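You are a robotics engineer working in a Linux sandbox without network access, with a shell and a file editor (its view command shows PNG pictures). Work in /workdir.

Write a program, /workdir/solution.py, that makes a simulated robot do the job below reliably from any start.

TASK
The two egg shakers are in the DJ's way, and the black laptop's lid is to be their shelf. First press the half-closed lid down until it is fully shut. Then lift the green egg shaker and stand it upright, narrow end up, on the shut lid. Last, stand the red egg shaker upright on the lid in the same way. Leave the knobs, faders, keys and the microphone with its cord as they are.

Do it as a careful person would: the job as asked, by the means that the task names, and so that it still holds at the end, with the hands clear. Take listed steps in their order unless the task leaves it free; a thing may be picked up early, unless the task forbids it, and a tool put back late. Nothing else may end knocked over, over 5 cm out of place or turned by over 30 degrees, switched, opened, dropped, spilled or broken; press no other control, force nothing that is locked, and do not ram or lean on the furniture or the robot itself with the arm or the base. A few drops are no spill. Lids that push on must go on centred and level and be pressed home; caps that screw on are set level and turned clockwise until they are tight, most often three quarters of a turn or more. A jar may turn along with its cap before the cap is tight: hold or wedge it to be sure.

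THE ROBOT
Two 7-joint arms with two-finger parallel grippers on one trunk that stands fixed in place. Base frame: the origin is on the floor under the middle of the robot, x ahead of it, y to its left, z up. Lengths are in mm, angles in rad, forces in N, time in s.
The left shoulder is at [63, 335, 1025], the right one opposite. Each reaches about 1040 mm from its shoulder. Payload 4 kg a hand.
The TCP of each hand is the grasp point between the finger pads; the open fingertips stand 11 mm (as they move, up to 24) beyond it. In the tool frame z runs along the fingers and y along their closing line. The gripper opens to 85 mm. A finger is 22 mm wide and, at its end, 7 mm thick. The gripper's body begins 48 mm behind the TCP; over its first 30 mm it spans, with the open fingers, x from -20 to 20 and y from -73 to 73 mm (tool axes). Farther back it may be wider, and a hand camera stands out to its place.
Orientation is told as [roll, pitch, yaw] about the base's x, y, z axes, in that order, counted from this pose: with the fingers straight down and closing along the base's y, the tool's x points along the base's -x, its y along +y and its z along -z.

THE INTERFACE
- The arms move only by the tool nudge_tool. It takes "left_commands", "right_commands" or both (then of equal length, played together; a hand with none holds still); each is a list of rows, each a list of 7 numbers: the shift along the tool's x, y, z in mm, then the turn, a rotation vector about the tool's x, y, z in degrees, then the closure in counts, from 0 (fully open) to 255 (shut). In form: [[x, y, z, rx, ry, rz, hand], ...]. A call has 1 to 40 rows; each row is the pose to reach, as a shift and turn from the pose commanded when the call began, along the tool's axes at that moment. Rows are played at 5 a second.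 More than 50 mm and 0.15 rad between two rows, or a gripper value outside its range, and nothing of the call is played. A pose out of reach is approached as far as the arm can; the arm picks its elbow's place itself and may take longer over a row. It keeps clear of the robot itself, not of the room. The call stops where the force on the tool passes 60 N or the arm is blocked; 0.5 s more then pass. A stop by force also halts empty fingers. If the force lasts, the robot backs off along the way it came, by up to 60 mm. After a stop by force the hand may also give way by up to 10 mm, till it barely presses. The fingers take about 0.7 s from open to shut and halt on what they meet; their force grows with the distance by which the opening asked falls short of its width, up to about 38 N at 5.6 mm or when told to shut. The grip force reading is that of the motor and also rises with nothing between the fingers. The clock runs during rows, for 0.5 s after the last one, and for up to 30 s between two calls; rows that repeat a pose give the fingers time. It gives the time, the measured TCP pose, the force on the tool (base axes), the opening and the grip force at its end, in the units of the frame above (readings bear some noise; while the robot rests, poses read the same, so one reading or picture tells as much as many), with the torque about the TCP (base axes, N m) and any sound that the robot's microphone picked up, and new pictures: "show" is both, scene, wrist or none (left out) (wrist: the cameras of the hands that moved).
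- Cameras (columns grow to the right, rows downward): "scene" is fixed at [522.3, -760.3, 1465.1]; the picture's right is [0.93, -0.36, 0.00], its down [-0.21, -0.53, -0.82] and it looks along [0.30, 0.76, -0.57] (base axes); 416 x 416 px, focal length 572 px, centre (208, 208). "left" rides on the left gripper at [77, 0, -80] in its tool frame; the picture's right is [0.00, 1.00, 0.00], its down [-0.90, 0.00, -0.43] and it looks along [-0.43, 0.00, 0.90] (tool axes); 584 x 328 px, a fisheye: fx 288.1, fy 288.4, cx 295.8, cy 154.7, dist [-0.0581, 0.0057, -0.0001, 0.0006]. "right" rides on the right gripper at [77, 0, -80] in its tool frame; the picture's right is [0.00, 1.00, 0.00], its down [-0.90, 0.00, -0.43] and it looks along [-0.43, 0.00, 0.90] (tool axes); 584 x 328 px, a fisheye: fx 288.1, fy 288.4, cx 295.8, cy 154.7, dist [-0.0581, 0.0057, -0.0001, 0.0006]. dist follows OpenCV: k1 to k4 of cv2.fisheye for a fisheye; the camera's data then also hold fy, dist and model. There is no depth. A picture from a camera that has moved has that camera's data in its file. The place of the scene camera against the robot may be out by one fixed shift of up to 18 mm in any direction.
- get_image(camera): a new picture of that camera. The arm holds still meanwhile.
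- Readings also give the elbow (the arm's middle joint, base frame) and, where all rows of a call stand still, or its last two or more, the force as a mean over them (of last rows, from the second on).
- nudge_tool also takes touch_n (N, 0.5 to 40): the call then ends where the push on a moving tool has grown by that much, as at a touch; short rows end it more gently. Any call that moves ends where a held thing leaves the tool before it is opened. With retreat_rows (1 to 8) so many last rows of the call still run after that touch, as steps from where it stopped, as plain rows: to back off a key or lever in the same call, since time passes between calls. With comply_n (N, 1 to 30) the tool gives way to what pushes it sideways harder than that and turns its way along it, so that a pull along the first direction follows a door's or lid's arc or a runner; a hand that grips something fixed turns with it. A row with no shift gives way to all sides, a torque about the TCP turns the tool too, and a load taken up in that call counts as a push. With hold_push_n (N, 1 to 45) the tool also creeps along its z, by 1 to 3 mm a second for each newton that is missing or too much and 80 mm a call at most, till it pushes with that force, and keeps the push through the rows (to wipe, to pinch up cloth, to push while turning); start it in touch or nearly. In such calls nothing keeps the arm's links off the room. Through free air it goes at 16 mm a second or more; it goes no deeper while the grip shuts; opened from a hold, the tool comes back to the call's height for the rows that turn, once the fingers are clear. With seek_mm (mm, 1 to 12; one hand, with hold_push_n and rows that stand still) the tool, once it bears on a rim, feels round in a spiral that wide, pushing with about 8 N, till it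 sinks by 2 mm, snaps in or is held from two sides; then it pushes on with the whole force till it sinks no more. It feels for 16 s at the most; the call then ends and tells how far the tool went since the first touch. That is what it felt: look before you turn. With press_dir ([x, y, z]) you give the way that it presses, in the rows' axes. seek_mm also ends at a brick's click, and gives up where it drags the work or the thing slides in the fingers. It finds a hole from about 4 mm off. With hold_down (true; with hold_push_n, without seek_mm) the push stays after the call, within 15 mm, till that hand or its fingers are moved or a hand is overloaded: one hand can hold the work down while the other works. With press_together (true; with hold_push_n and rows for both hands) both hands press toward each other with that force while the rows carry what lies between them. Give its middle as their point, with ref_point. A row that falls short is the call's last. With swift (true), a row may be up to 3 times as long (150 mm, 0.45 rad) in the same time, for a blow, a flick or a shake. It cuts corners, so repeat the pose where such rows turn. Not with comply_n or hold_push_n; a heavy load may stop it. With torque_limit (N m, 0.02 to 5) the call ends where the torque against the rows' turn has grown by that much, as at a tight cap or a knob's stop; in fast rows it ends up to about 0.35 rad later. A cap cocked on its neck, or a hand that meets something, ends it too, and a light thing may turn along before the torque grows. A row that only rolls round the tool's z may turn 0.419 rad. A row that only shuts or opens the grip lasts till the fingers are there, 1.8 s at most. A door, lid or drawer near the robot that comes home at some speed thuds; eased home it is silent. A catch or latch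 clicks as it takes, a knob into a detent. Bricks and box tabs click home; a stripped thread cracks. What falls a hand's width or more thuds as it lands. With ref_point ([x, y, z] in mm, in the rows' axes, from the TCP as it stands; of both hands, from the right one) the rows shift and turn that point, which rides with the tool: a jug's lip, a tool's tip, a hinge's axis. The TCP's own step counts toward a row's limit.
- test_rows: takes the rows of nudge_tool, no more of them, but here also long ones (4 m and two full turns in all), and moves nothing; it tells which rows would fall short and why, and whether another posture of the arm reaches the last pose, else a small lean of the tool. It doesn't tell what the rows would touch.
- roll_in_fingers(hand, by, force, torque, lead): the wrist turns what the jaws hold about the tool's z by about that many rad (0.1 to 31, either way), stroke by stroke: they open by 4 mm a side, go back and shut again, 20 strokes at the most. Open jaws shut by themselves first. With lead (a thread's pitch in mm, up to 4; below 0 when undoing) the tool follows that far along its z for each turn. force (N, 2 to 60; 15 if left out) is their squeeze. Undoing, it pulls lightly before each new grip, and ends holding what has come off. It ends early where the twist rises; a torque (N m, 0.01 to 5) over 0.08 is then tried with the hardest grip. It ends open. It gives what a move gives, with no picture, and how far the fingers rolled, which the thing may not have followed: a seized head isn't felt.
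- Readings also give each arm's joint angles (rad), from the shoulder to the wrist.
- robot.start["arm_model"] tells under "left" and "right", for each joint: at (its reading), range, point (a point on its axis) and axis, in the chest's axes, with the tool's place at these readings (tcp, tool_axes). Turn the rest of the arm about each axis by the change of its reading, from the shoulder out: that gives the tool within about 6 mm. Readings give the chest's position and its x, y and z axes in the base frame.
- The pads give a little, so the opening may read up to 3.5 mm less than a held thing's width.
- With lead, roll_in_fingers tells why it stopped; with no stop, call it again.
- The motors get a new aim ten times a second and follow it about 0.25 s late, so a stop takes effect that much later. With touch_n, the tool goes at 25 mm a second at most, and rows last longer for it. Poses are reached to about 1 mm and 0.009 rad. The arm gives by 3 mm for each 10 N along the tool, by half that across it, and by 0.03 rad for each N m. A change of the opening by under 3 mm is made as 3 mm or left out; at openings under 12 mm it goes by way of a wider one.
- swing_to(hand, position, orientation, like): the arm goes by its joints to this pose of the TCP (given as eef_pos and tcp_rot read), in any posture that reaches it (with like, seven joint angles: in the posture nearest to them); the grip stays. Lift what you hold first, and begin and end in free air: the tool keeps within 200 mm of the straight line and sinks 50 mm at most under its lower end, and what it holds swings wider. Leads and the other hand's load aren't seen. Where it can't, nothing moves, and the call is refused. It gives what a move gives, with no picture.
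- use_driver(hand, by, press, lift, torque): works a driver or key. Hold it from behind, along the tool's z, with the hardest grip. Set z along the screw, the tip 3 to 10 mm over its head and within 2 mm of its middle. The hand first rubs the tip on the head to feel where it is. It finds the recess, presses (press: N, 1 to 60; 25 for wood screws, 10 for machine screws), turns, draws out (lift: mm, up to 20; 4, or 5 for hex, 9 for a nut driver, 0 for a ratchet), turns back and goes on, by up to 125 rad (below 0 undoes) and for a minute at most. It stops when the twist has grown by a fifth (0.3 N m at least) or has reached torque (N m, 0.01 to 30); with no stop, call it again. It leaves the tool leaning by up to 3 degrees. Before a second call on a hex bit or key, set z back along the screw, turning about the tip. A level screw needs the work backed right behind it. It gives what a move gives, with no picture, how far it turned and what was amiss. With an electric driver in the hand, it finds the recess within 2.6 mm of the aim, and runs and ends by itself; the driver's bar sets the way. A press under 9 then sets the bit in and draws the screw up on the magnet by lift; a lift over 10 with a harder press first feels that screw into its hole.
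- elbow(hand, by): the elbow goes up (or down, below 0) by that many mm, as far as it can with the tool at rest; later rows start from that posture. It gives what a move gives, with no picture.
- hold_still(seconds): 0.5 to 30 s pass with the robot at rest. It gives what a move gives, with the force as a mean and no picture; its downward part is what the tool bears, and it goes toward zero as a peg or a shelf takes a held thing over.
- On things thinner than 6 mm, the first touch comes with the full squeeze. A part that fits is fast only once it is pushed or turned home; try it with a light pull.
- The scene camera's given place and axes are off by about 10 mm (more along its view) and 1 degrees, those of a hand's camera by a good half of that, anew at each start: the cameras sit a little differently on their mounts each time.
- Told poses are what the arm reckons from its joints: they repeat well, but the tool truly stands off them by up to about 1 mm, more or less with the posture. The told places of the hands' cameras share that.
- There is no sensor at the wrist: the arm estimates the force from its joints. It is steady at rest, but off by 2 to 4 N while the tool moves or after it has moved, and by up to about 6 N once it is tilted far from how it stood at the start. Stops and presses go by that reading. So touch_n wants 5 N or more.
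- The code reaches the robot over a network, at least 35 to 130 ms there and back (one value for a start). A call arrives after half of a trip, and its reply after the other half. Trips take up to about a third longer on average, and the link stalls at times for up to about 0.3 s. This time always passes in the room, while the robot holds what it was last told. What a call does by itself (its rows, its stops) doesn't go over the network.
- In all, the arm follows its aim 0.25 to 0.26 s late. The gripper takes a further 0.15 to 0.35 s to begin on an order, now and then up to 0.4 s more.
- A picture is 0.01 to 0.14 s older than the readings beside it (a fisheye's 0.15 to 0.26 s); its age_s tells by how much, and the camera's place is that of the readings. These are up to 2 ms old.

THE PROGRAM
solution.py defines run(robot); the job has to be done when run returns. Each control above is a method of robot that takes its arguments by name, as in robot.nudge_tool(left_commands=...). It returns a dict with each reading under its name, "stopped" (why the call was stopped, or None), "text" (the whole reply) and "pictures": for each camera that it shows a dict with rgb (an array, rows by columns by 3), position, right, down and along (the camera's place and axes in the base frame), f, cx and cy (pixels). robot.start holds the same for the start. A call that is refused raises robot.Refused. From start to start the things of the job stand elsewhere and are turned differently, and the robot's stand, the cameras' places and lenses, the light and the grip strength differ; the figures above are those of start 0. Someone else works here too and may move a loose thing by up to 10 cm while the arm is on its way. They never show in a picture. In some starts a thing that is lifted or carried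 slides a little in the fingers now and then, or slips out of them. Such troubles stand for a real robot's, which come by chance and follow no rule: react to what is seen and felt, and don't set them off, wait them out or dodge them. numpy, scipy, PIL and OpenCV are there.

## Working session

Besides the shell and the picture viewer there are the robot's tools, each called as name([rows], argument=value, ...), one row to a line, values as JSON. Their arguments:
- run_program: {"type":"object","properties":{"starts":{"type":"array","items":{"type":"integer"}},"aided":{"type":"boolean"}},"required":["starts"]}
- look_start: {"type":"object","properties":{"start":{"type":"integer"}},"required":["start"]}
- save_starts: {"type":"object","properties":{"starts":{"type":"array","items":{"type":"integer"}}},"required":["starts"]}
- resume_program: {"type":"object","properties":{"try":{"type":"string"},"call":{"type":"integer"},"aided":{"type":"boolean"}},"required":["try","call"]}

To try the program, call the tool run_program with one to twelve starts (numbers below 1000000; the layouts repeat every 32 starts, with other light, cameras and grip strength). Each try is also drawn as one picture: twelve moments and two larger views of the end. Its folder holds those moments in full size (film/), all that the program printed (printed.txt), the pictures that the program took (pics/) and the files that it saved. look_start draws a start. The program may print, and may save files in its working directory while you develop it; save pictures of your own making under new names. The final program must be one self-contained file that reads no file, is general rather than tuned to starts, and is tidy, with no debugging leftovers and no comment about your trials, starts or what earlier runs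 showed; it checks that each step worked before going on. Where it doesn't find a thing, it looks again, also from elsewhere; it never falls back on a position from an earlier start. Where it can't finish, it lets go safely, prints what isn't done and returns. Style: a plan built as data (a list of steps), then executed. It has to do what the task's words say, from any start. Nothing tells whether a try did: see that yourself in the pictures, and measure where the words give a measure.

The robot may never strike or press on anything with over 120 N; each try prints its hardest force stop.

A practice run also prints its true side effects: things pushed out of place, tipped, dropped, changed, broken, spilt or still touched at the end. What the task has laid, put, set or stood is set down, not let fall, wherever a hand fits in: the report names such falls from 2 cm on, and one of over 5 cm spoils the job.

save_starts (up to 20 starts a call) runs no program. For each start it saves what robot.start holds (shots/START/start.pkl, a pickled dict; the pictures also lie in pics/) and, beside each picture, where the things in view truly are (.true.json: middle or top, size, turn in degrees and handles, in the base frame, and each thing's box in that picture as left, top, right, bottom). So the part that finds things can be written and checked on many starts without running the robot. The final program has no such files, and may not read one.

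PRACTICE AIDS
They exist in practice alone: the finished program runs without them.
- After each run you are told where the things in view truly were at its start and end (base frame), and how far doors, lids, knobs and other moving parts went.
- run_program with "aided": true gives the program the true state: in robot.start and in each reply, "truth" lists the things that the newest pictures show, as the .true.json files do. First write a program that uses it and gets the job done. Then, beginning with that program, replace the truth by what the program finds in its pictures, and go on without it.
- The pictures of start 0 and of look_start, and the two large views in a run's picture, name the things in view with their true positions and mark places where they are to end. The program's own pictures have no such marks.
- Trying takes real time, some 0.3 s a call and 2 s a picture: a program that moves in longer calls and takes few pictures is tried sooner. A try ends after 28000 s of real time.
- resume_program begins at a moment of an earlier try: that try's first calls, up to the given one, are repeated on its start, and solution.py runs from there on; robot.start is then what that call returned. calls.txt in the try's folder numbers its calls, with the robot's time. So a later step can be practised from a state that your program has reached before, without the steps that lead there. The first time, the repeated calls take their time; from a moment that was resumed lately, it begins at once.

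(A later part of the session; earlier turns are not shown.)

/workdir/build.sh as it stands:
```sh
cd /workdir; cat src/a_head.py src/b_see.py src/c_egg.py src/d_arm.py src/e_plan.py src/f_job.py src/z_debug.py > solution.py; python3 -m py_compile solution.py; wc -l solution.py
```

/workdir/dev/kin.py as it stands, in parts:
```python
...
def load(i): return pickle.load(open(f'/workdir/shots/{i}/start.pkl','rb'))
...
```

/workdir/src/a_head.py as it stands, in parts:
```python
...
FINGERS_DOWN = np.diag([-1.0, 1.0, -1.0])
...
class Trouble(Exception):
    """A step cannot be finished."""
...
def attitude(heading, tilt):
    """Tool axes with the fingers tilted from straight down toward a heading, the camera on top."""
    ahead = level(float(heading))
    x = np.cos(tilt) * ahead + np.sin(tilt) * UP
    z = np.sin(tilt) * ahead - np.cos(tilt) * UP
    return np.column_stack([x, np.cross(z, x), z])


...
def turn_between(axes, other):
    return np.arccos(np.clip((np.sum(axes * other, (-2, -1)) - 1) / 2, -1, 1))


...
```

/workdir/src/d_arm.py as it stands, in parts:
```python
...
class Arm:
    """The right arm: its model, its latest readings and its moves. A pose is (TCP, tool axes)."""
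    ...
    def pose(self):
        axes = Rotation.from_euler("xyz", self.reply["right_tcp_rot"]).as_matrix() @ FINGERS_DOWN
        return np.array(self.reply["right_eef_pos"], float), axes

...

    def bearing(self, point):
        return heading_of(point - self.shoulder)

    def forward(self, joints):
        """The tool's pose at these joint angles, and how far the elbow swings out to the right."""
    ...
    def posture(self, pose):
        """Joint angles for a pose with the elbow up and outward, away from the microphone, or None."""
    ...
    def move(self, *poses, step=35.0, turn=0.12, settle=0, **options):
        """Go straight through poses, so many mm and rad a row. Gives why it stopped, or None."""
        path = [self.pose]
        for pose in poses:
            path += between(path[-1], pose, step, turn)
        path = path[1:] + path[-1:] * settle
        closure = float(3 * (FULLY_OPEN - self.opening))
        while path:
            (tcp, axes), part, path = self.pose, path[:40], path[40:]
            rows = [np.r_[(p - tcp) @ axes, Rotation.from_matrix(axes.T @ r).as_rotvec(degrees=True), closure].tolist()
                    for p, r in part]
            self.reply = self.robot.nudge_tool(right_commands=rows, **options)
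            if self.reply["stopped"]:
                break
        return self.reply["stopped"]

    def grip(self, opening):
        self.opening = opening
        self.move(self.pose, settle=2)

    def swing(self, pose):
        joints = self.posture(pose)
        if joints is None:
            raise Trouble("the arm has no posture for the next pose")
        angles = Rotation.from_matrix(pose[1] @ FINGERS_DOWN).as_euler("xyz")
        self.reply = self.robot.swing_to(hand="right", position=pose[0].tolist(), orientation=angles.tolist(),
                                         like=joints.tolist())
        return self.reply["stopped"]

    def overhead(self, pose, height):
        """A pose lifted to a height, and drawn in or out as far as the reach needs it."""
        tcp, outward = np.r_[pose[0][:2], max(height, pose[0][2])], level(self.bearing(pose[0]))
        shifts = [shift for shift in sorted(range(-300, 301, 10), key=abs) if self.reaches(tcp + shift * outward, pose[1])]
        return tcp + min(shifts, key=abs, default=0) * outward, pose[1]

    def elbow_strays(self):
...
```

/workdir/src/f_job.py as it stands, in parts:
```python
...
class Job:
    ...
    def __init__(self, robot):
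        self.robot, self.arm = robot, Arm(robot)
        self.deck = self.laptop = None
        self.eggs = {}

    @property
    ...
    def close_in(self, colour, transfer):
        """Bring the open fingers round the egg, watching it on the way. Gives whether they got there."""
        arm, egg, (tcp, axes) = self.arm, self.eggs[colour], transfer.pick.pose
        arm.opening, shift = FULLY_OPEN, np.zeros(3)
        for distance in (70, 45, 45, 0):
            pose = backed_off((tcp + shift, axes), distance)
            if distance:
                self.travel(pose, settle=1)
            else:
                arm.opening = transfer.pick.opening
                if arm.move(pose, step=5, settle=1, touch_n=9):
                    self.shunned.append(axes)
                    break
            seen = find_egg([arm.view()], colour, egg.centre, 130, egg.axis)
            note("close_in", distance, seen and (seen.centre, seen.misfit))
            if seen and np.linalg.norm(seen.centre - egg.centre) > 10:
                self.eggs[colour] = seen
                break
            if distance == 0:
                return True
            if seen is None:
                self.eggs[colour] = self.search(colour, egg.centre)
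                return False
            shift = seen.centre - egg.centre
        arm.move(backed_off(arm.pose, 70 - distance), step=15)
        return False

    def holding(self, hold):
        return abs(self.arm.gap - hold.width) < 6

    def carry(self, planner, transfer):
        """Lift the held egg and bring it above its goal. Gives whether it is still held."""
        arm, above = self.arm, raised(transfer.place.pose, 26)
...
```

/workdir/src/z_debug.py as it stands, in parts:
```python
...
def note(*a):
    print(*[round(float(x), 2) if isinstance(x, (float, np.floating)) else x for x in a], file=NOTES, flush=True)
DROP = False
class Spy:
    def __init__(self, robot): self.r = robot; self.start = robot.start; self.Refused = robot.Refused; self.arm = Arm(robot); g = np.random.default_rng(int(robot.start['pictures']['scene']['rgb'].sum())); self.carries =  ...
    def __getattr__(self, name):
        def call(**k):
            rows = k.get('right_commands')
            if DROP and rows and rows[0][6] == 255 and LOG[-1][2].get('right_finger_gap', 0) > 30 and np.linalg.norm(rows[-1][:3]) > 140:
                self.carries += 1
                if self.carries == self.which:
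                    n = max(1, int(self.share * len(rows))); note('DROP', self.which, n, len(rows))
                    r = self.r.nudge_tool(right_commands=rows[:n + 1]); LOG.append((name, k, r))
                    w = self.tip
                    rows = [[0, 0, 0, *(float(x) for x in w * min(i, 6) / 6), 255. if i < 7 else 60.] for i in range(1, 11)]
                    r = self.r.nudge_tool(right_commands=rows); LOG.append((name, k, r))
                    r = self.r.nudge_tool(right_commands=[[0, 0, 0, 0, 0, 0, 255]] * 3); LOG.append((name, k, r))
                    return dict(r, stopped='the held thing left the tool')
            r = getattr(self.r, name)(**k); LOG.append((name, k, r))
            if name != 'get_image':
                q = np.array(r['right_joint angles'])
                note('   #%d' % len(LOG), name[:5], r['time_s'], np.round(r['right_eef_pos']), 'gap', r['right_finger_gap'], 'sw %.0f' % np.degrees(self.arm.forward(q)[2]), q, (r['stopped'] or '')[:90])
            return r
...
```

```bash
cd /workdir; sed -n 50,62p runs/009_start39/calls.txt | cut -c1-300; for s in 40 41; do echo == $s; tail -14 runs/009_start$s/notes.txt | cut -c1-200; done; python3 - <<'E'
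import pickle
L=pickle.load(open('runs/009_start38/log.pkl','rb'))
for n,k,r in L[52:56]:
    print(n,len(k.get('right_commands',[])),r['text'][:900]);print()
E
```

```text
50 80.7 s get_image
51 81.7 s nudge_tool
52 81.8 s get_image
53 84.7 s nudge_tool
54 84.8 s get_image
55 86.8 s nudge_tool
56 87.9 s nudge_tool
57 89.7 s nudge_tool
58 98.3 s nudge_tool
59 106.9 s nudge_tool
60 115.4 s nudge_tool
61 121.7 s nudge_tool
62 123.0 s nudge_tool
== 40
   #45 nudge 77.4 [ 808. -301.  932.] gap 85.1 sw 29 [-0.27  0.86 -0.65  1.26  0.9   0.65 -0.64] 
close_in 45 (array([ 839.82, -301.22,  879.29]), np.float64(0.22408467873975715))
   #47 nudge 80.6 [ 834. -301.  884.] gap 85.1 sw 28 [-0.22  0.96 -0.58  1.2   0.93  0.58 -0.66] 
close_in 0 (array([ 840.31, -301.28,  878.75]), np.float64(0.28390470037762544))
   #49 nudge 82.8 [ 834. -301.  884.] gap 41.0 sw 29 [-0.23  0.96 -0.59  1.2   0.93  0.58 -0.65] 
grip 41.0
   #50 nudge 84.1 [ 835. -301.  914.] gap 41.0 sw 30 [-0.24  0.93 -0.62  1.17  0.89  0.65 -0.6 ] 
DROP 2 9 12
   #54 nudge 94.5 [ 882. -147.  865.] gap 41.0 sw 53 [ 0.1   1.36 -0.85  0.21  0.73  1.23  0.16] stopped in row 22 (right hand): the force on the tool changed by as much as was asked; the
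set_down 55.43 stopped in row 22 (right hand): the force on the tool change
   #55 nudge 96.4 [ 881. -147.  865.] gap 41.0 sw 52 [ 0.09  1.34 -0.85  0.27  0.73  1.2   0.14] stopped in row 6 (right hand): the force on the tool changed by as much as was asked; the 
set_down 55.33 stopped in row 6 (right hand): the force on the tool changed
   #56 nudge 98.0 [ 880. -147.  865.] gap 61.6 sw 52 [ 0.1   1.35 -0.85  0.23  0.72  1.22  0.15] 
   #57 nudge 102.1 [ 856. -161.  946.] gap 61.6 sw 49 [ 0.04  1.19 -0.84  0.37  0.69  1.28  0.1 ] 
== 41
   #27 nudge 46.3 [ 650. -162.  936.] gap 85.3 sw 28 [-0.18  0.67 -0.75  1.57  0.77  0.72 -0.61] 
close_in 45 (array([ 672.07, -155.31,  878.36]), np.float64(0.2854624012949934))
   #29 nudge 49.6 [ 669. -156.  883.] gap 85.3 sw 26 [-0.1   0.76 -0.65  1.57  0.84  0.62 -0.67] 
close_in 0 (array([ 672.42, -154.84,  879.31]), np.float64(0.6098395869454003))
   #31 nudge 51.7 [ 669. -156.  884.] gap 42.0 sw 26 [-0.1   0.76 -0.65  1.57  0.84  0.62 -0.67] 
grip 42.0
   #32 nudge 52.8 [ 669. -156.  913.] gap 42.0 sw 28 [-0.13  0.73 -0.71  1.54  0.81  0.69 -0.63] 
DROP 1 6 11
   #36 nudge 63.3 [765. -79. 865.] gap 42.0 sw 31 [ 0.32  1.27 -0.46  0.27  0.52  1.52 -0.13] stopped in row 25 (right hand): the force on the tool changed by as much as was asked; the
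set_down 53.88 stopped in row 25 (right hand): the force on the tool change
   #37 nudge 64.9 [765. -79. 865.] gap 42.0 sw 31 [ 0.32  1.27 -0.46  0.27  0.52  1.52 -0.13] stopped in row 5 (right hand): the force on the tool changed by as much as was asked; the 
set_down 53.88 stopped in row 5 (right hand): the force on the tool changed
   #38 nudge 66.5 [765. -79. 864.] gap 61.9 sw 31 [ 0.32  1.27 -0.46  0.27  0.52  1.52 -0.14] 
   #39 nudge 69.9 [756. -78. 929.] gap 61.9 sw 72 [ 0.37  1.28 -0.44  0.02  0.51  1.73 -0.06] 
nudge_tool 14 time_s: 85.4
left_eef_pos: [369.2, 71.0, 1182.1]
left_tcp_rot: [0.0, 0.0, 0.0]
left_contact_force: [1.2, 0.2, 0.2]
left_moment: [0.09, 0.13, 0.0]
left_finger_gap: 85.2
left_grasp_force: 0.0
left_joint angles: [0.621, 0.229, -0.101, 1.161, 0.024, 1.752, 2.426]
left_elbow: [140.0, 279.0, 1435.1]
right_eef_pos: [905.9, -243.0, 900.8]
right_tcp_rot: [0.009, 0.872, -2.932]
right_contact_force: [-0.7, 0.5, -0.2]
right_moment: [0.19, -0.37, -0.11]
right_finger_gap: 41.6
right_grasp_force: 32.5
right_joint angles: [-0.218, 1.068, -0.654, 1.134, 1.236, 0.325, -0.73]
right_elbow: [417.0, -416.2, 1231.0]
right joints allow a turn about the tool's z of: [4.189, -3.84]
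chest position: [-0.1, 0.1, 1024.9]
chest axes: [[1.0, 0.0, 0.0], [0.0, 1.0, 0.0], [0.0, 0.0, 1.0]]

nudge_tool 14 time_s: 87.5
left_eef_pos: [369.4, 71.0, 1181.9]
left_tcp_rot: [0.0, 0.0, 0.0]
left_contact_force: [0.8, -0.5, 0.3]
left_moment: [0.2, 0.08, -0.08]
left_finger_gap: 85.2
left_grasp_force: 0.0
left_joint angles: [0.621, 0.23, -0.101, 1.161, 0.024, 1.752, 2.426]
left_elbow: [141.0, 278.9, 1435.1]
right_eef_pos: [904.8, -242.1, 900.5]
right_tcp_rot: [-0.127, 0.47, -2.906]
right_contact_force: [0.0, 0.7, -0.6]
right_moment: [0.08, -0.11, -0.02]
right_finger_gap: 41.6
right_grasp_force: 32.4
right_joint angles: [0.005, 1.368, -1.094, 0.066, 0.873, 1.304, 0.211]
right_elbow: [470.9, -336.1, 1115.1]
right hand out of reach, approached as far as the arm can: row 5 (row 5: joint 4 at its end (1 is at the shoulder); short by 1.0 mm and 0.105 rad)
right joints allow a turn about the tool's z of: [3.142, -2.793]
chest position: [-0.1, 0.1, 1024.9]
chest axes: [[1.0, 0.0, 0.0], [0.0, 1.0, 0.0], [0.0,

nudge_tool 14 time_s: 88.7
left_eef_pos: [369.3, 71.0, 1182.0]
left_tcp_rot: [0.0, 0.0, 0.0]
left_contact_force: [0.8, -0.4, 0.4]
left_mean force: [0.82, -0.47, 0.35]
left_moment: [0.17, 0.09, -0.06]
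left_finger_gap: 85.2
left_grasp_force: 0.0
left_joint angles: [0.621, 0.23, -0.101, 1.161, 0.023, 1.752, 2.426]
left_elbow: [141.0, 278.9, 1435.1]
right_eef_pos: [905.0, -242.6, 900.9]
right_tcp_rot: [-0.127, 0.47, -2.906]
right_contact_force: [0.0, 0.8, -0.5]
right_mean force: [0.01, 0.72, -0.57]
right_moment: [0.07, -0.11, -0.02]
right_finger_gap: 41.6
right_grasp_force: 32.7
right_joint angles: [0.005, 1.368, -1.094, 0.068, 0.873, 1.304, 0.211]
right_elbow: [471.0, -337.0, 1115.0]
right joints allow a turn about the tool's z of: [3.142, -2.793]
chest position: [-0.1, 0.1, 1024.9]
chest axes: [[1.0, 0.0, 0.0], [0.0, 1.0, 0.0], [0.0, 0.0, 1.0]]

nudge_tool 40 time_s: 93.8
left_eef_pos: [369.3, 71.0, 1182.0]
left_tcp_rot: [0.0, 0.0, 0.0]
left_contact_force: [0.4, 0.0, 0.4]
left_moment: [0.13, 0.02, -0.01]
left_finger_gap: 85.2
left_grasp_force: 0.0
left_joint angles: [0.621, 0.23, -0.101, 1.161, 0.024, 1.752, 2.426]
left_elbow: [141.0, 278.9, 1435.1]
right_eef_pos: [904.8, -243.5, 873.3]
right_tcp_rot: [-0.127, 0.47, -2.906]
right_contact_force: [-0.7, 0.2, 1.1]
right_moment: [-0.11, -0.07, -0.06]
right_finger_gap: 41.6
right_grasp_force: 32.8
right_joint angles: [-0.058, 1.37, -1.075, 0.229, 0.867, 1.208, 0.148]
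right_elbow: [470.0, -362.0, 1114.1]
right joints allow a turn about the tool's z of: [3.142, -2.793]
chest position: [-0.1, 0.1, 1024.9]
chest axes: [[1.0, 0.0, 0.0], [0.0, 1.0, 0.0], [0.0, 0.0, 1.0]]
stopped in row 23 (right hand): the force on the tool changed by as much as was asked; the commanded pose now lies on the row's line, 
```

```bash
cd /workdir; python3 - <<'E'
import pickle,glob
L=pickle.load(open('runs/009_start39/log.pkl','rb'))
n,k,r=L[56]; print(r['text'])
for f in sorted(glob.glob('runs/*/log.pkl')):
    L=pickle.load(open(f,'rb'))
    for i,(n,k,r) in enumerate(L):
        for line in r['text'].split('\n'):
            if 'out of reach' in line or 'left the tool' in line or 'longer' in line: print(f[5:18],i+1,r.get('right_finger_gap'),line[:230])
E
```

```text
time_s: 89.7
left_eef_pos: [361.8, 101.8, 1051.8]
left_tcp_rot: [0.0, 0.0, 0.0]
left_contact_force: [-0.1, 0.2, 0.6]
left_moment: [0.09, -0.02, -0.02]
left_finger_gap: 85.2
left_grasp_force: 0.0
left_joint angles: [0.319, 0.201, -0.398, 1.632, 0.08, 1.325, 2.412]
left_elbow: [139.0, 310.1, 1438.0]
right_eef_pos: [683.8, -57.0, 1060.8]
right_tcp_rot: [-0.213, -0.459, 1.248]
right_contact_force: [0.2, 0.7, -1.7]
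right_moment: [0.0, 0.05, -0.05]
right_finger_gap: 41.2
right_grasp_force: 25.4
right_joint angles: [-0.056, 0.703, -0.782, 1.098, 0.377, 1.014, -2.536]
right_elbow: [328.1, -351.9, 1347.9]
right joints allow a turn about the tool's z of: [0.873, -5.934]
chest position: [0.1, 0.1, 1024.8]
chest axes: [[1.0, 0.0, -0.0001], [0.0, 1.0, 0.0], [0.0001, 0.0, 1.0]]Traceback (most recent call last):
  File "<stdin>", line 6, in <module>
ValueError: not enough values to unpack (expected 3, got 2)
```

```bash
cd /workdir; python3 - <<'E'
import pickle,glob
for f in sorted(glob.glob('runs/*/log.pkl')):
    L=pickle.load(open(f,'rb'))
    for i,e in enumerate(L):
        r=e[-1]
        if not isinstance(r,dict) or 'text' not in r: continue
        for line in r['text'].split('\n'):
            if 'out of reach' in line or 'left the tool' in line or 'longer' in line: print(f[5:18],i+1,r.get('right_finger_gap'),line[:230])
E
cat dev/brief.py
```

```text
004_start1/lo 6 85.0 right hand out of reach, approached as far as the arm can: row 7 (row 7: joint 4 at its end (1 is at the shoulder); short by 8.0 mm and 0.157 rad)
004_start1/lo 20 0.0 stopped in row 3 (right hand): the held thing left the tool; the commanded pose is now the measured one
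004_start10/l 6 85.3 right hand out of reach, approached as far as the arm can: row 5 (row 5: joint 1 at its end (1 is at the shoulder); short by 4.0 mm and 0.105 rad)
004_start2/lo 6 85.1 right hand out of reach, approached as far as the arm can: row 9 (row 9: joint 4 at its end (1 is at the shoulder); short by 4.0 mm and 0.07 rad)
004_start29/l 6 85.3 right hand out of reach, approached as far as the arm can: row 9 (row 9: joint 4 at its end (1 is at the shoulder); short by 6.0 mm and 0.122 rad)
004_start5/lo 6 85.0 right hand out of reach, approached as far as the arm can: row 4 (row 4: joint 4 at its end (1 is at the shoulder); short by 3.0 mm and 0.052 rad)
005_start14/l 30 85.1 right hand out of reach, approached as far as the arm can: row 6 (row 6: joint 4 at its end (1 is at the shoulder); short by 6.0 mm and 0.105 rad)
009_start38/l 54 41.6 right hand out of reach, approached as far as the arm can: row 5 (row 5: joint 4 at its end (1 is at the shoulder); short by 1.0 mm and 0.105 rad)
009_start40/l 52 41.0 right hand out of reach, approached as far as the arm can: row 3 (row 3: joint 4 at its end (1 is at the shoulder); short by 2.0 mm and 0.122 rad)
009_start41/l 34 42.0 right hand out of reach, approached as far as the arm can: row 4 (row 4: joint 4 at its end (1 is at the shoulder); short by 1.0 mm and 0.087 rad)
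009_start41/l 39 61.9 right hand out of reach, approached as far as the arm can: row 7 (row 7: joint 4 at its end (1 is at the shoulder); short by 11.0 mm and 0.0 rad)
import sys,re,glob
for d in sorted(sum([glob.glob('/workdir/runs/'+a+'*') for a in sys.argv[1:]],[])):
    T=open(d+'/notes.txt').read(); sw=[int(x) for x in re.findall(r' sw (-?\d+)',T)][1:]
    out=[]
    for l in T.split('\n'):
        w=l.split()
        if not w: continue
        if w[0]=='survey': out.append('deck q'+w[-1]+' z'+re.search(r'origin=array\(\[.*?,.*?,\s*([\d.]+)',l).group(1)[:5])
        if w[0]=='laptop': out.append('lap %.0f q%s'%(57.3*float(re.search(r'angle=(?:np.float64\()?([\d.e-]+)',l).group(1)),w[-1]))
        if w[0]=='press': out.append('press '+w[1])
        if w[0]=='plan': out.append('|%s %.0f'%(w[1][0],float(w[2])))
        if w[0]=='DROP': out.append('DROP'+w[2]+'/'+w[3])
        if w[0]=='grip': out.append('g'+w[1])
        if w[0]=='set_down': out.append('d'+w[1])
        if w[0]=='inspect': out.append('i'+w[-2]+'/'+w[-1])
        if w[0]=='close_in' and w[-1]=='None': out.append('c'+w[1]+'None')
        if w[0].startswith('#') and 'stopped' in l and 'changed' not in l: out.append('!'+w[0]+l[l.index('stopped')+28:][:40])
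    print(d.split('/')[-1],'sw%d..%d'%(min(sw),max(sw)),'swings',T.count(' swing '),' '.join(out))
```

```bash
cd /workdir; cp solution.py /tmp/sol_debug.py; python3 - <<'E'
import pickle,sys,numpy as np
src=''.join(open('src/'+f).read() for f in ('a_head.py','b_see.py','c_egg.py','d_arm.py','e_plan.py'))
exec(src)
import glob
L=pickle.load(open('runs/009_start39/log.pkl','rb'))
st=pickle.load(open('shots/7/start.pkl','rb'))
class R: start=st
arm=Arm(R); arm.reply=L[56][2]
print(arm.limits)
egg=np.array([807.14,-45.19,857.39])
for veer in (0,0.3,-0.3):
    axes=attitude(arm.bearing(egg)+veer,np.radians(30))
    p=arm.overhead((egg+[0,0,30],axes),1060)
    q=arm.posture(p)
    print(p[0],Rotation.from_matrix(p[1]@FINGERS_DOWN).as_euler('xyz').round(3).tolist(),q.round(3).tolist())
    q0=np.array(arm.reply['right_joint angles'])
    print([arm.forward(q0+s*(q-q0))[0].round().tolist() for s in np.linspace(0,1,6)])
E
```

```text
[[-3.05433 -2.19911 -3.05433  0.03491 -3.05433 -2.04204 -3.05433]
 [ 3.05433  2.19911  3.05433  2.53073  3.05433  2.04204  3.05433]]
[ 788.47028158  -52.36228096 1060.        ] [0.0, 0.524, -2.775] [0.173, 0.902, -0.673, 0.659, 0.623, 1.173, -0.217]
[[684.0, -57.0, 1061.0], [708.0, -56.0, 1062.0], [730.0, -55.0, 1062.0], [751.0, -54.0, 1062.0], [771.0, -53.0, 1061.0], [788.0, -52.0, 1060.0]]
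[ 779.13542237  -55.94842144 1060.        ] [0.0, 0.524, -2.475] [0.095, 0.898, -0.678, 0.669, 0.424, 1.166, 0.183]
[[684.0, -57.0, 1061.0], [705.0, -56.0, 1063.0], [726.0, -56.0, 1064.0], [745.0, -56.0, 1063.0], [763.0, -56.0, 1062.0], [779.0, -56.0, 1060.0]]
[ 779.13542237  -55.94842144 1060.        ] [0.0, 0.524, -3.075] [0.242, 0.897, -0.675, 0.671, 0.806, 1.244, -0.61]
[[684.0, -57.0, 1061.0], [705.0, -57.0, 1060.0], [726.0, -56.0, 1058.0], [746.0, -56.0, 1058.0], [763.0, -56.0, 1058.0], [779.0, -56.0, 1060.0]]
```

```bash
cd /workdir; cat > solution.py <<'E'
def run(robot):
    tests=[dict(position=[788,-52,1060],orientation=[0.0,0.524,-2.775],like=[0.173,0.902,-0.673,0.659,0.623,1.173,-0.217]),
           dict(position=[788,-52,1060],orientation=[0.0,0.524,-2.775]),
           dict(position=[700,-57,1061],orientation=[-0.213,-0.459,1.248]),
           dict(position=[700,-100,1100],orientation=[0.0,0.524,-2.775]),]
    for t in tests:
        try:
            r=robot.swing_to(hand='right',**t); print('ok',t,r['right_joint angles'],r['right_finger_gap'],r['time_s'])
        except robot.Refused as e: print('refused',t,e)
E
```

```text
(no output)
```

resume_program(try="009_start39", call=57)

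```text
start 39: the program ran to its end; ended at 99 s after 4 calls; force stops 0; side effects: shaker is still touched; picture: runs/010_start39/film.png
truly, at the start (base frame, mm): laptop lid middle [913.0, -52.0, 885.0], turned to 30.0 degrees (shut 0.0, open 116.0); egg shaker middle [631.0, -139.0, 879.0], turned -3.0 degrees; laptop middle [902.0, -62.0, 810.0], turned -45.0 degrees; egg shaker middle [842.0, -316.0, 879.0], turned -65.0 degrees; jog wheel cover middle [452.0, 20.0, 800.0], turned 110.0 degrees; mixer channel one fader middle [558.0, 250.0, 880.0], slid to 57.0 (shut 0.0, open 60.0); mixer channel two fader middle [577.0, 228.0, 879.0], slid to 54.0 (shut 0.0, open 60.0); twist tie middle [543.0, 124.0, 802.0], turned -135.0 degrees; mixer channel three fader middle [599.0, 210.0, 880.0], slid to 57.0 (shut 0.0, open 60.0); controller left play key middle [538.0, -207.0, 837.0], slid to -0.0 (shut 0.0, open 2.0); mixer channel four fader middle [619.0, 190.0, 880.0], slid to 57.0 (shut 0.0, open 60.0); controller left cue key middle [558.0, -225.0, 837.0], slid to -0.0 (shut 0.0, open 2.0); mixer channel one pan knob middle [587.0, 278.0, 886.0], turned to 135.0 degrees (shut 0.0, open 270.0); controller left pad one middle [560.0, -184.0, 837.0], slid to -0.0 (shut 0.0, open 2.0); jog wheel cover middle [455.0, -95.0, 800.0], turned -153.0 degrees; mixer channel five fader middle [639.0, 170.0, 880.0], slid to 57.0 (shut 0.0, open 60.0)
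truly, at the end (base frame, mm): laptop lid middle [901.0, -64.0, 826.0], turned to -0.0 degrees (shut 0.0, open 116.0); egg shaker middle [701.0, -99.0, 1096.0], turned -140.0 degrees; laptop middle [902.0, -62.0, 810.0], turned -45.0 degrees; egg shaker middle [842.0, -317.0, 879.0], turned -65.0 degrees; mixer main fader middle [692.0, 37.0, 873.0], slid to -0.0 (shut 0.0, open 60.0); left jog wheel middle [650.0, -151.0, 844.0], turned to -1.2 degrees (shut 0.0, open 360.0); controller left gain knob middle [742.0, -172.0, 846.0], turned to 135.0 degrees (shut 0.0, open 270.0); controller left treble knob middle [724.0, -190.0, 846.0], turned to 135.0 degrees (shut 0.0, open 270.0); controller left bass knob middle [707.0, -207.0, 846.0], turned to 135.0 degrees (shut 0.0, open 270.0); jog wheel cover middle [452.0, 20.0, 800.0], turned 110.0 degrees; controller browse knob middle [767.0, -200.0, 845.0], turned to 0.0 degrees (shut 0.0, open 270.0); controller left filter knob middle [689.0, -225.0, 846.0], turned to 135.0 degrees (shut 0.0, open 270.0); controller master knob middle [746.0, -221.0, 846.0], turned to 135.0 degrees (shut 0.0, open 270.0); mixer echo return fader middle [661.0, 68.0, 873.0], slid to -0.0 (shut 0.0, open 60.0); drumstick middle [723.0, -86.0, 807.0], turned 134.0 degrees; drumstick middle [722.0, -65.0, 807.0], turned 134.0 degrees
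truly, parts that move: laptop lid turns from 0 (shut) to 116 (open) degrees: 30 at the start, -0 to 30 on the way, -0 at the end; mixer channel one fader slides from 0 (shut) to 60 (open) mm: 57 at the start, 57 to 57 on the way, 57 at the end; mixer channel two fader slides from 0 (shut) to 60 (open) mm: 54 at the start, 54 to 54 on the way, 54 at the end; mixer channel three fader slides from 0 (shut) to 60 (open) mm: 57 at the start, 57 to 57 on the way, 57 at the end; controller left play key slides from 0 (shut) to 2 (open) mm: -0 at the start, -0 to -0 on the way, -0 at the end; mixer channel four fader slides from 0 (shut) to 60 (open) mm: 57 at the start, 57 to 57 on the way, 57 at the end; controller left cue key slides from 0 (shut) to 2 (open) mm: -0 at the start, -0 to -0 on the way, -0 at the end; mixer channel one pan knob turns from 0 (shut) to 270 (open) degrees: 135 at the start, 135 to 135 on the way, 135 at the end
refused {'position': [788, -52, 1060], 'orientation': [0.0, 0.524, -2.775], 'like': [0.173, 0.902, -0.673, 0.659, 0.623, 1.173, -0.217]} it found no way there; nothing moved
refused {'position': [788, -52, 1060], 'orientation': [0.0, 0.524, -2.775]} it found no way there; nothing moved
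ok {'position': [700, -57, 1061], 'orientation': [-0.213, -0.459, 1.248]} [0.037, 0.696, -0.578, 1.026, 0.208, 1.026, -2.421] 41.2 91.0
ok {'position': [700, -100, 1100], 'orientation': [0.0, 0.524, -2.775]} [0.524, 0.532, 0.354, 1.117, -0.274, 1.004, 0.185] 39.6 99.3
```

View /workdir/runs/010_start39/film.png

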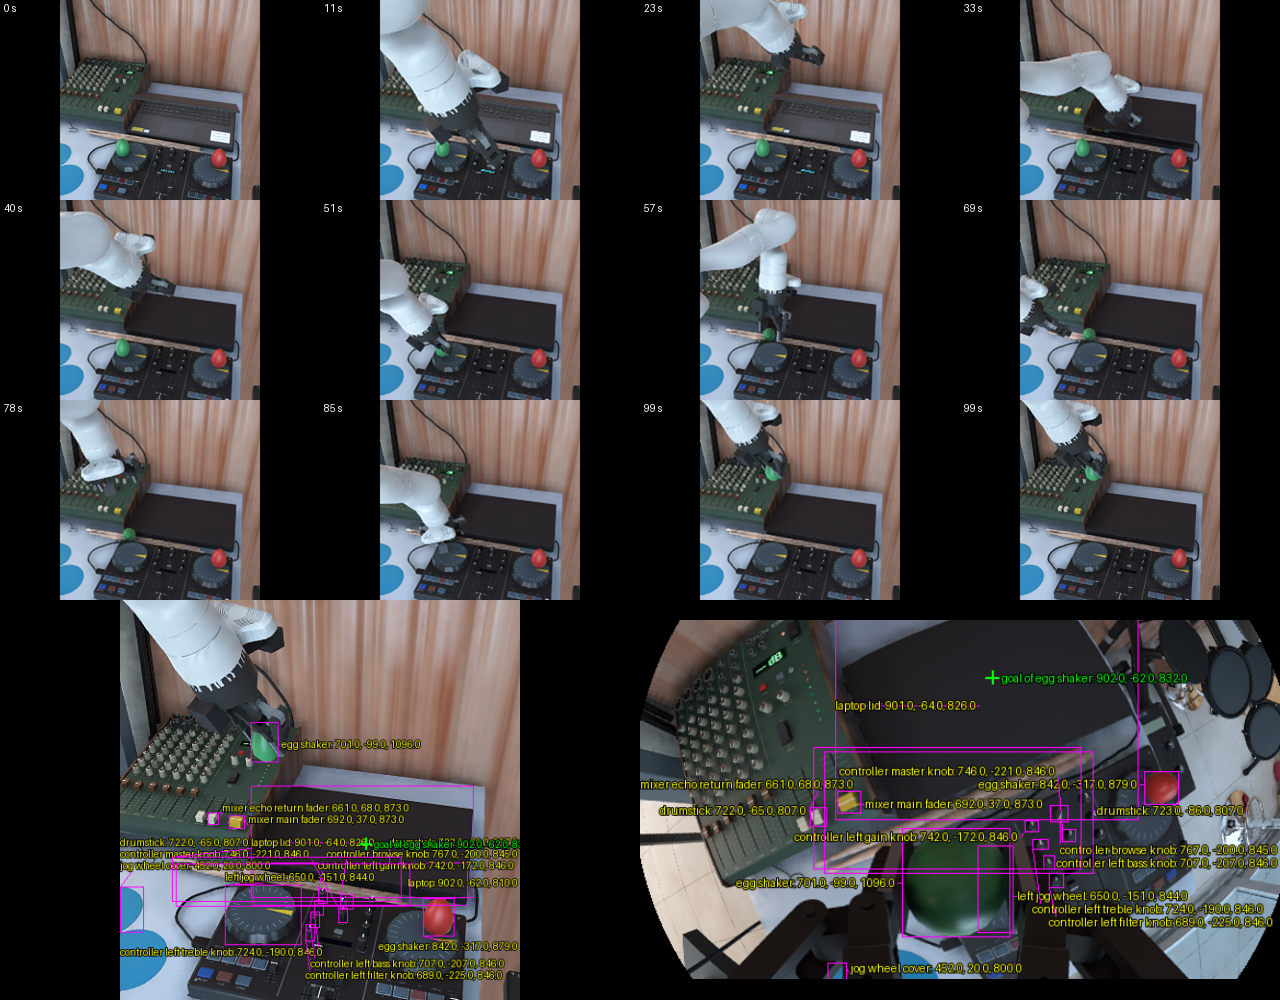

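```bash
cd /workdir; cp /tmp/sol_debug.py solution.py; python3 - <<'E'
import json,glob
for f in glob.glob('shots/7/pics/*.true.json'):
    d=json.load(open(f))
    for t in (d if isinstance(d,list) else d.get('things',d)):
        if 'mic' in str(t).lower(): print(f[-20:],t)
E
grep -h " swing " runs/00[5-9]*/notes.txt | cut -c1-100 | awk '{print $1,$4,$5,$6,$7}' | tr '\n' ';'
```

```text
/000_scene.true.json {'name': 'broadcast microphone', 'centre': [372.0, -11.0, 1203.0], 'handles': [[362.0, -34.0, 1206.0]], 'moves': 'turns', 'axis': [-0.92, 0.4, 0.0], 'pivot': [385.0, 20.0, 1198.0], 'now': -0.0, 'shut_open': [-40.0, 30.0], 'box': [183, 0, 271, 9]}
/000_scene.true.json {'name': 'microphone yoke', 'centre': [404.0, 12.0, 1234.0], 'handles': [[385.0, 20.0, 1259.0]], 'moves': 'turns', 'axis': [0.0, 0.0, 1.0], 'pivot': [385.0, 20.0, 1306.0], 'now': 0.0, 'shut_open': [-60.0, 60.0], 'box': [219, 0, 230, 11]}
/000_right.true.json {'name': 'broadcast microphone', 'centre': [372.0, -11.0, 1203.0], 'handles': [[362.0, -34.0, 1206.0]], 'moves': 'turns', 'axis': [-0.92, 0.4, 0.0], 'pivot': [385.0, 20.0, 1198.0], 'now': -0.0, 'shut_open': [-40.0, 30.0]}
/000_right.true.json {'name': 'microphone yoke', 'centre': [404.0, 12.0, 1234.0], 'handles': [[385.0, 20.0, 1259.0]], 'moves': 'turns', 'axis': [0.0, 0.0, 1.0], 'pivot': [385.0, 20.0, 1306.0], 'now': 0.0, 'shut_open': [-60.0, 60.0]}
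s/000_left.true.json {'name': 'broadcast microphone', 'centre': [372.0, -11.0, 1203.0], 'handles': [[362.0, -34.0, 1206.0]], 'moves': 'turns', 'axis': [-0.92, 0.4, 0.0], 'pivot': [385.0, 20.0, 1198.0], 'now': -0.0, 'shut_open': [-40.0, 30.0]}
s/000_left.true.json {'name': 'microphone yoke', 'centre': [404.0, 12.0, 1234.0], 'handles': [[385.0, 20.0, 1259.0]], 'moves': 'turns', 'axis': [0.0, 0.0, 1.0], 'pivot': [385.0, 20.0, 1306.0], 'now': 0.0, 'shut_open': [-60.0, 60.0]}
#2 [ 620. -404. 1098.];#45 [ 774. -346. 1058.];#2 [ 618. -348. 1087.];#2 [ 332. -823. 1085.];#2 [ 621. -388. 1081.];#44 [ 791. -321. 1060.];#2 [ 610. -417. 1069.];#44 [ 752. -368. 1058.];#2 [ 619. -411. 1088.];#2 [ 620. -401. 1092.];#2 [ 623. -362. 1090.];#2 [ 612. -414. 1097.];#28 [ 638. -171. 1060.];#46 [ 774. -345. 1060.];#68 [ 748. -314. 1060.];#2 [ 613. -395. 1063.];#2 [ 621. -380. 1078.];#48 [ 692. -132. 1058.];#65 [ 772. -80. 1058.];#73 [ 839. -296. 1058.];#2 [ 613. -394. 1066.];#44 [ 834. -341. 1060.];#2 [ 622. -379. 1093.];#46 [ 660. -82. 1061.];#2 [ 616. -374. 1105.];#2 [ 614. -383. 1092.];
```

```bash
cd /workdir; python3 - <<'E'
import re
def sub(f,a,b):
    s=open(f).read(); assert s.count(a)==1,(f,a,s.count(a)); open(f,'w').write(s.replace(a,b))
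sub('src/d_arm.py','''    def swing(self, pose):
        joints = self.posture(pose)
        if joints is None:
            raise Trouble("the arm has no posture for the next pose")
        angles = Rotation.from_matrix(pose[1] @ FINGERS_DOWN).as_euler("xyz")
        self.reply = self.robot.swing_to(hand="right", position=pose[0].tolist(), orientation=angles.tolist(),
                                         like=joints.tolist())
        return self.reply["stopped"]
''','''    def swing(self, pose):
        """Go to a pose by the joints; where that is refused, go straight while turning as they would."""
        joints, present = self.posture(pose), np.array(self.reply["right_joint angles"])
        if joints is None:
            raise Trouble("the arm has no posture for the next pose")
        angles = Rotation.from_matrix(pose[1] @ FINGERS_DOWN).as_euler("xyz")
        try:
            self.reply = self.robot.swing_to(hand="right", position=pose[0].tolist(), orientation=angles.tolist(),
                                             like=joints.tolist())
        except self.robot.Refused:
            note("REFUSED swing")
            way = zip(np.linspace(self.pose[0], pose[0], 6), np.linspace(present, joints, 6))
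            self.move(*[(tcp, self.forward(posture)[1]) for tcp, posture in way][1:-1], pose)
        return self.reply["stopped"]
''')
sub('src/d_arm.py','''            if self.reply["stopped"]:
                break
''','''            if self.reply["stopped"] or not self.is_at(part[-1]):
                break
''')
sub('src/d_arm.py','''    def bearing(self, point):''','''    def is_at(self, pose):
        return np.linalg.norm(self.pose[0] - pose[0]) < 6 and turn_between(self.pose[1], pose[1]) < 0.05

    def bearing(self, point):''')
sub('src/f_job.py','''    def holding(self, hold):
        return''','''    def holding(self, hold):
        """Whether the fingers are round an egg; after a stop they first get time to shut."""
        if self.arm.reply["stopped"]:
            self.arm.grip(0)
        return''')
sub('src/f_job.py','''                if arm.move(pose, step=5, settle=1, touch_n=9):''','''                if arm.move(pose, step=5, settle=1, touch_n=9) or not arm.is_at(pose):''')
sub('src/f_job.py','''        self.eggs = {}
''','''        self.eggs, self.shunned = {}, []
''')
sub('src/z_debug.py','''self.tip = np.array([g.uniform(-20, 20), -35., 0])''','''self.tip = np.array([0, 0, g.choice([-1, 1]) * g.uniform(50, 90)])''')
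sub('src/z_debug.py','''                    rows = [[0, 0, 0, *(float(x) for x in w * min(i, 6) / 6), 255. if i < 7 else 60.] for i in range(1, 11)]
                    r = self.r.nudge_tool(right_commands=rows); LOG.append((name, k, r))
                    r = self.r.nudge_tool(right_commands=[[0, 0, 0, 0, 0, 0, 255]] * 3); LOG.append((name, k, r))
''','''                    rows = [[0, 0, 0, *(float(x) for x in w * i / 8), 255.] for i in range(1, 9)]
                    for rows in rows, [[0, 0, 0, 0, 0, 0, 70]] * 6, [[0, 0, -10, 0, 0, 0, 70], [0, 0, -30, 0, 0, 0, 70], [0, 0, -40, 0, 0, 0, 70]], [[0, 0, 0, 0, 0, 0, 255]] * 3:
                        r = self.r.nudge_tool(right_commands=rows); LOG.append((name, k, r))
''')
E
sh build.sh; sed -i 's/^DROP = False/DROP = True/' solution.py
```

```text
1051 solution.py
```

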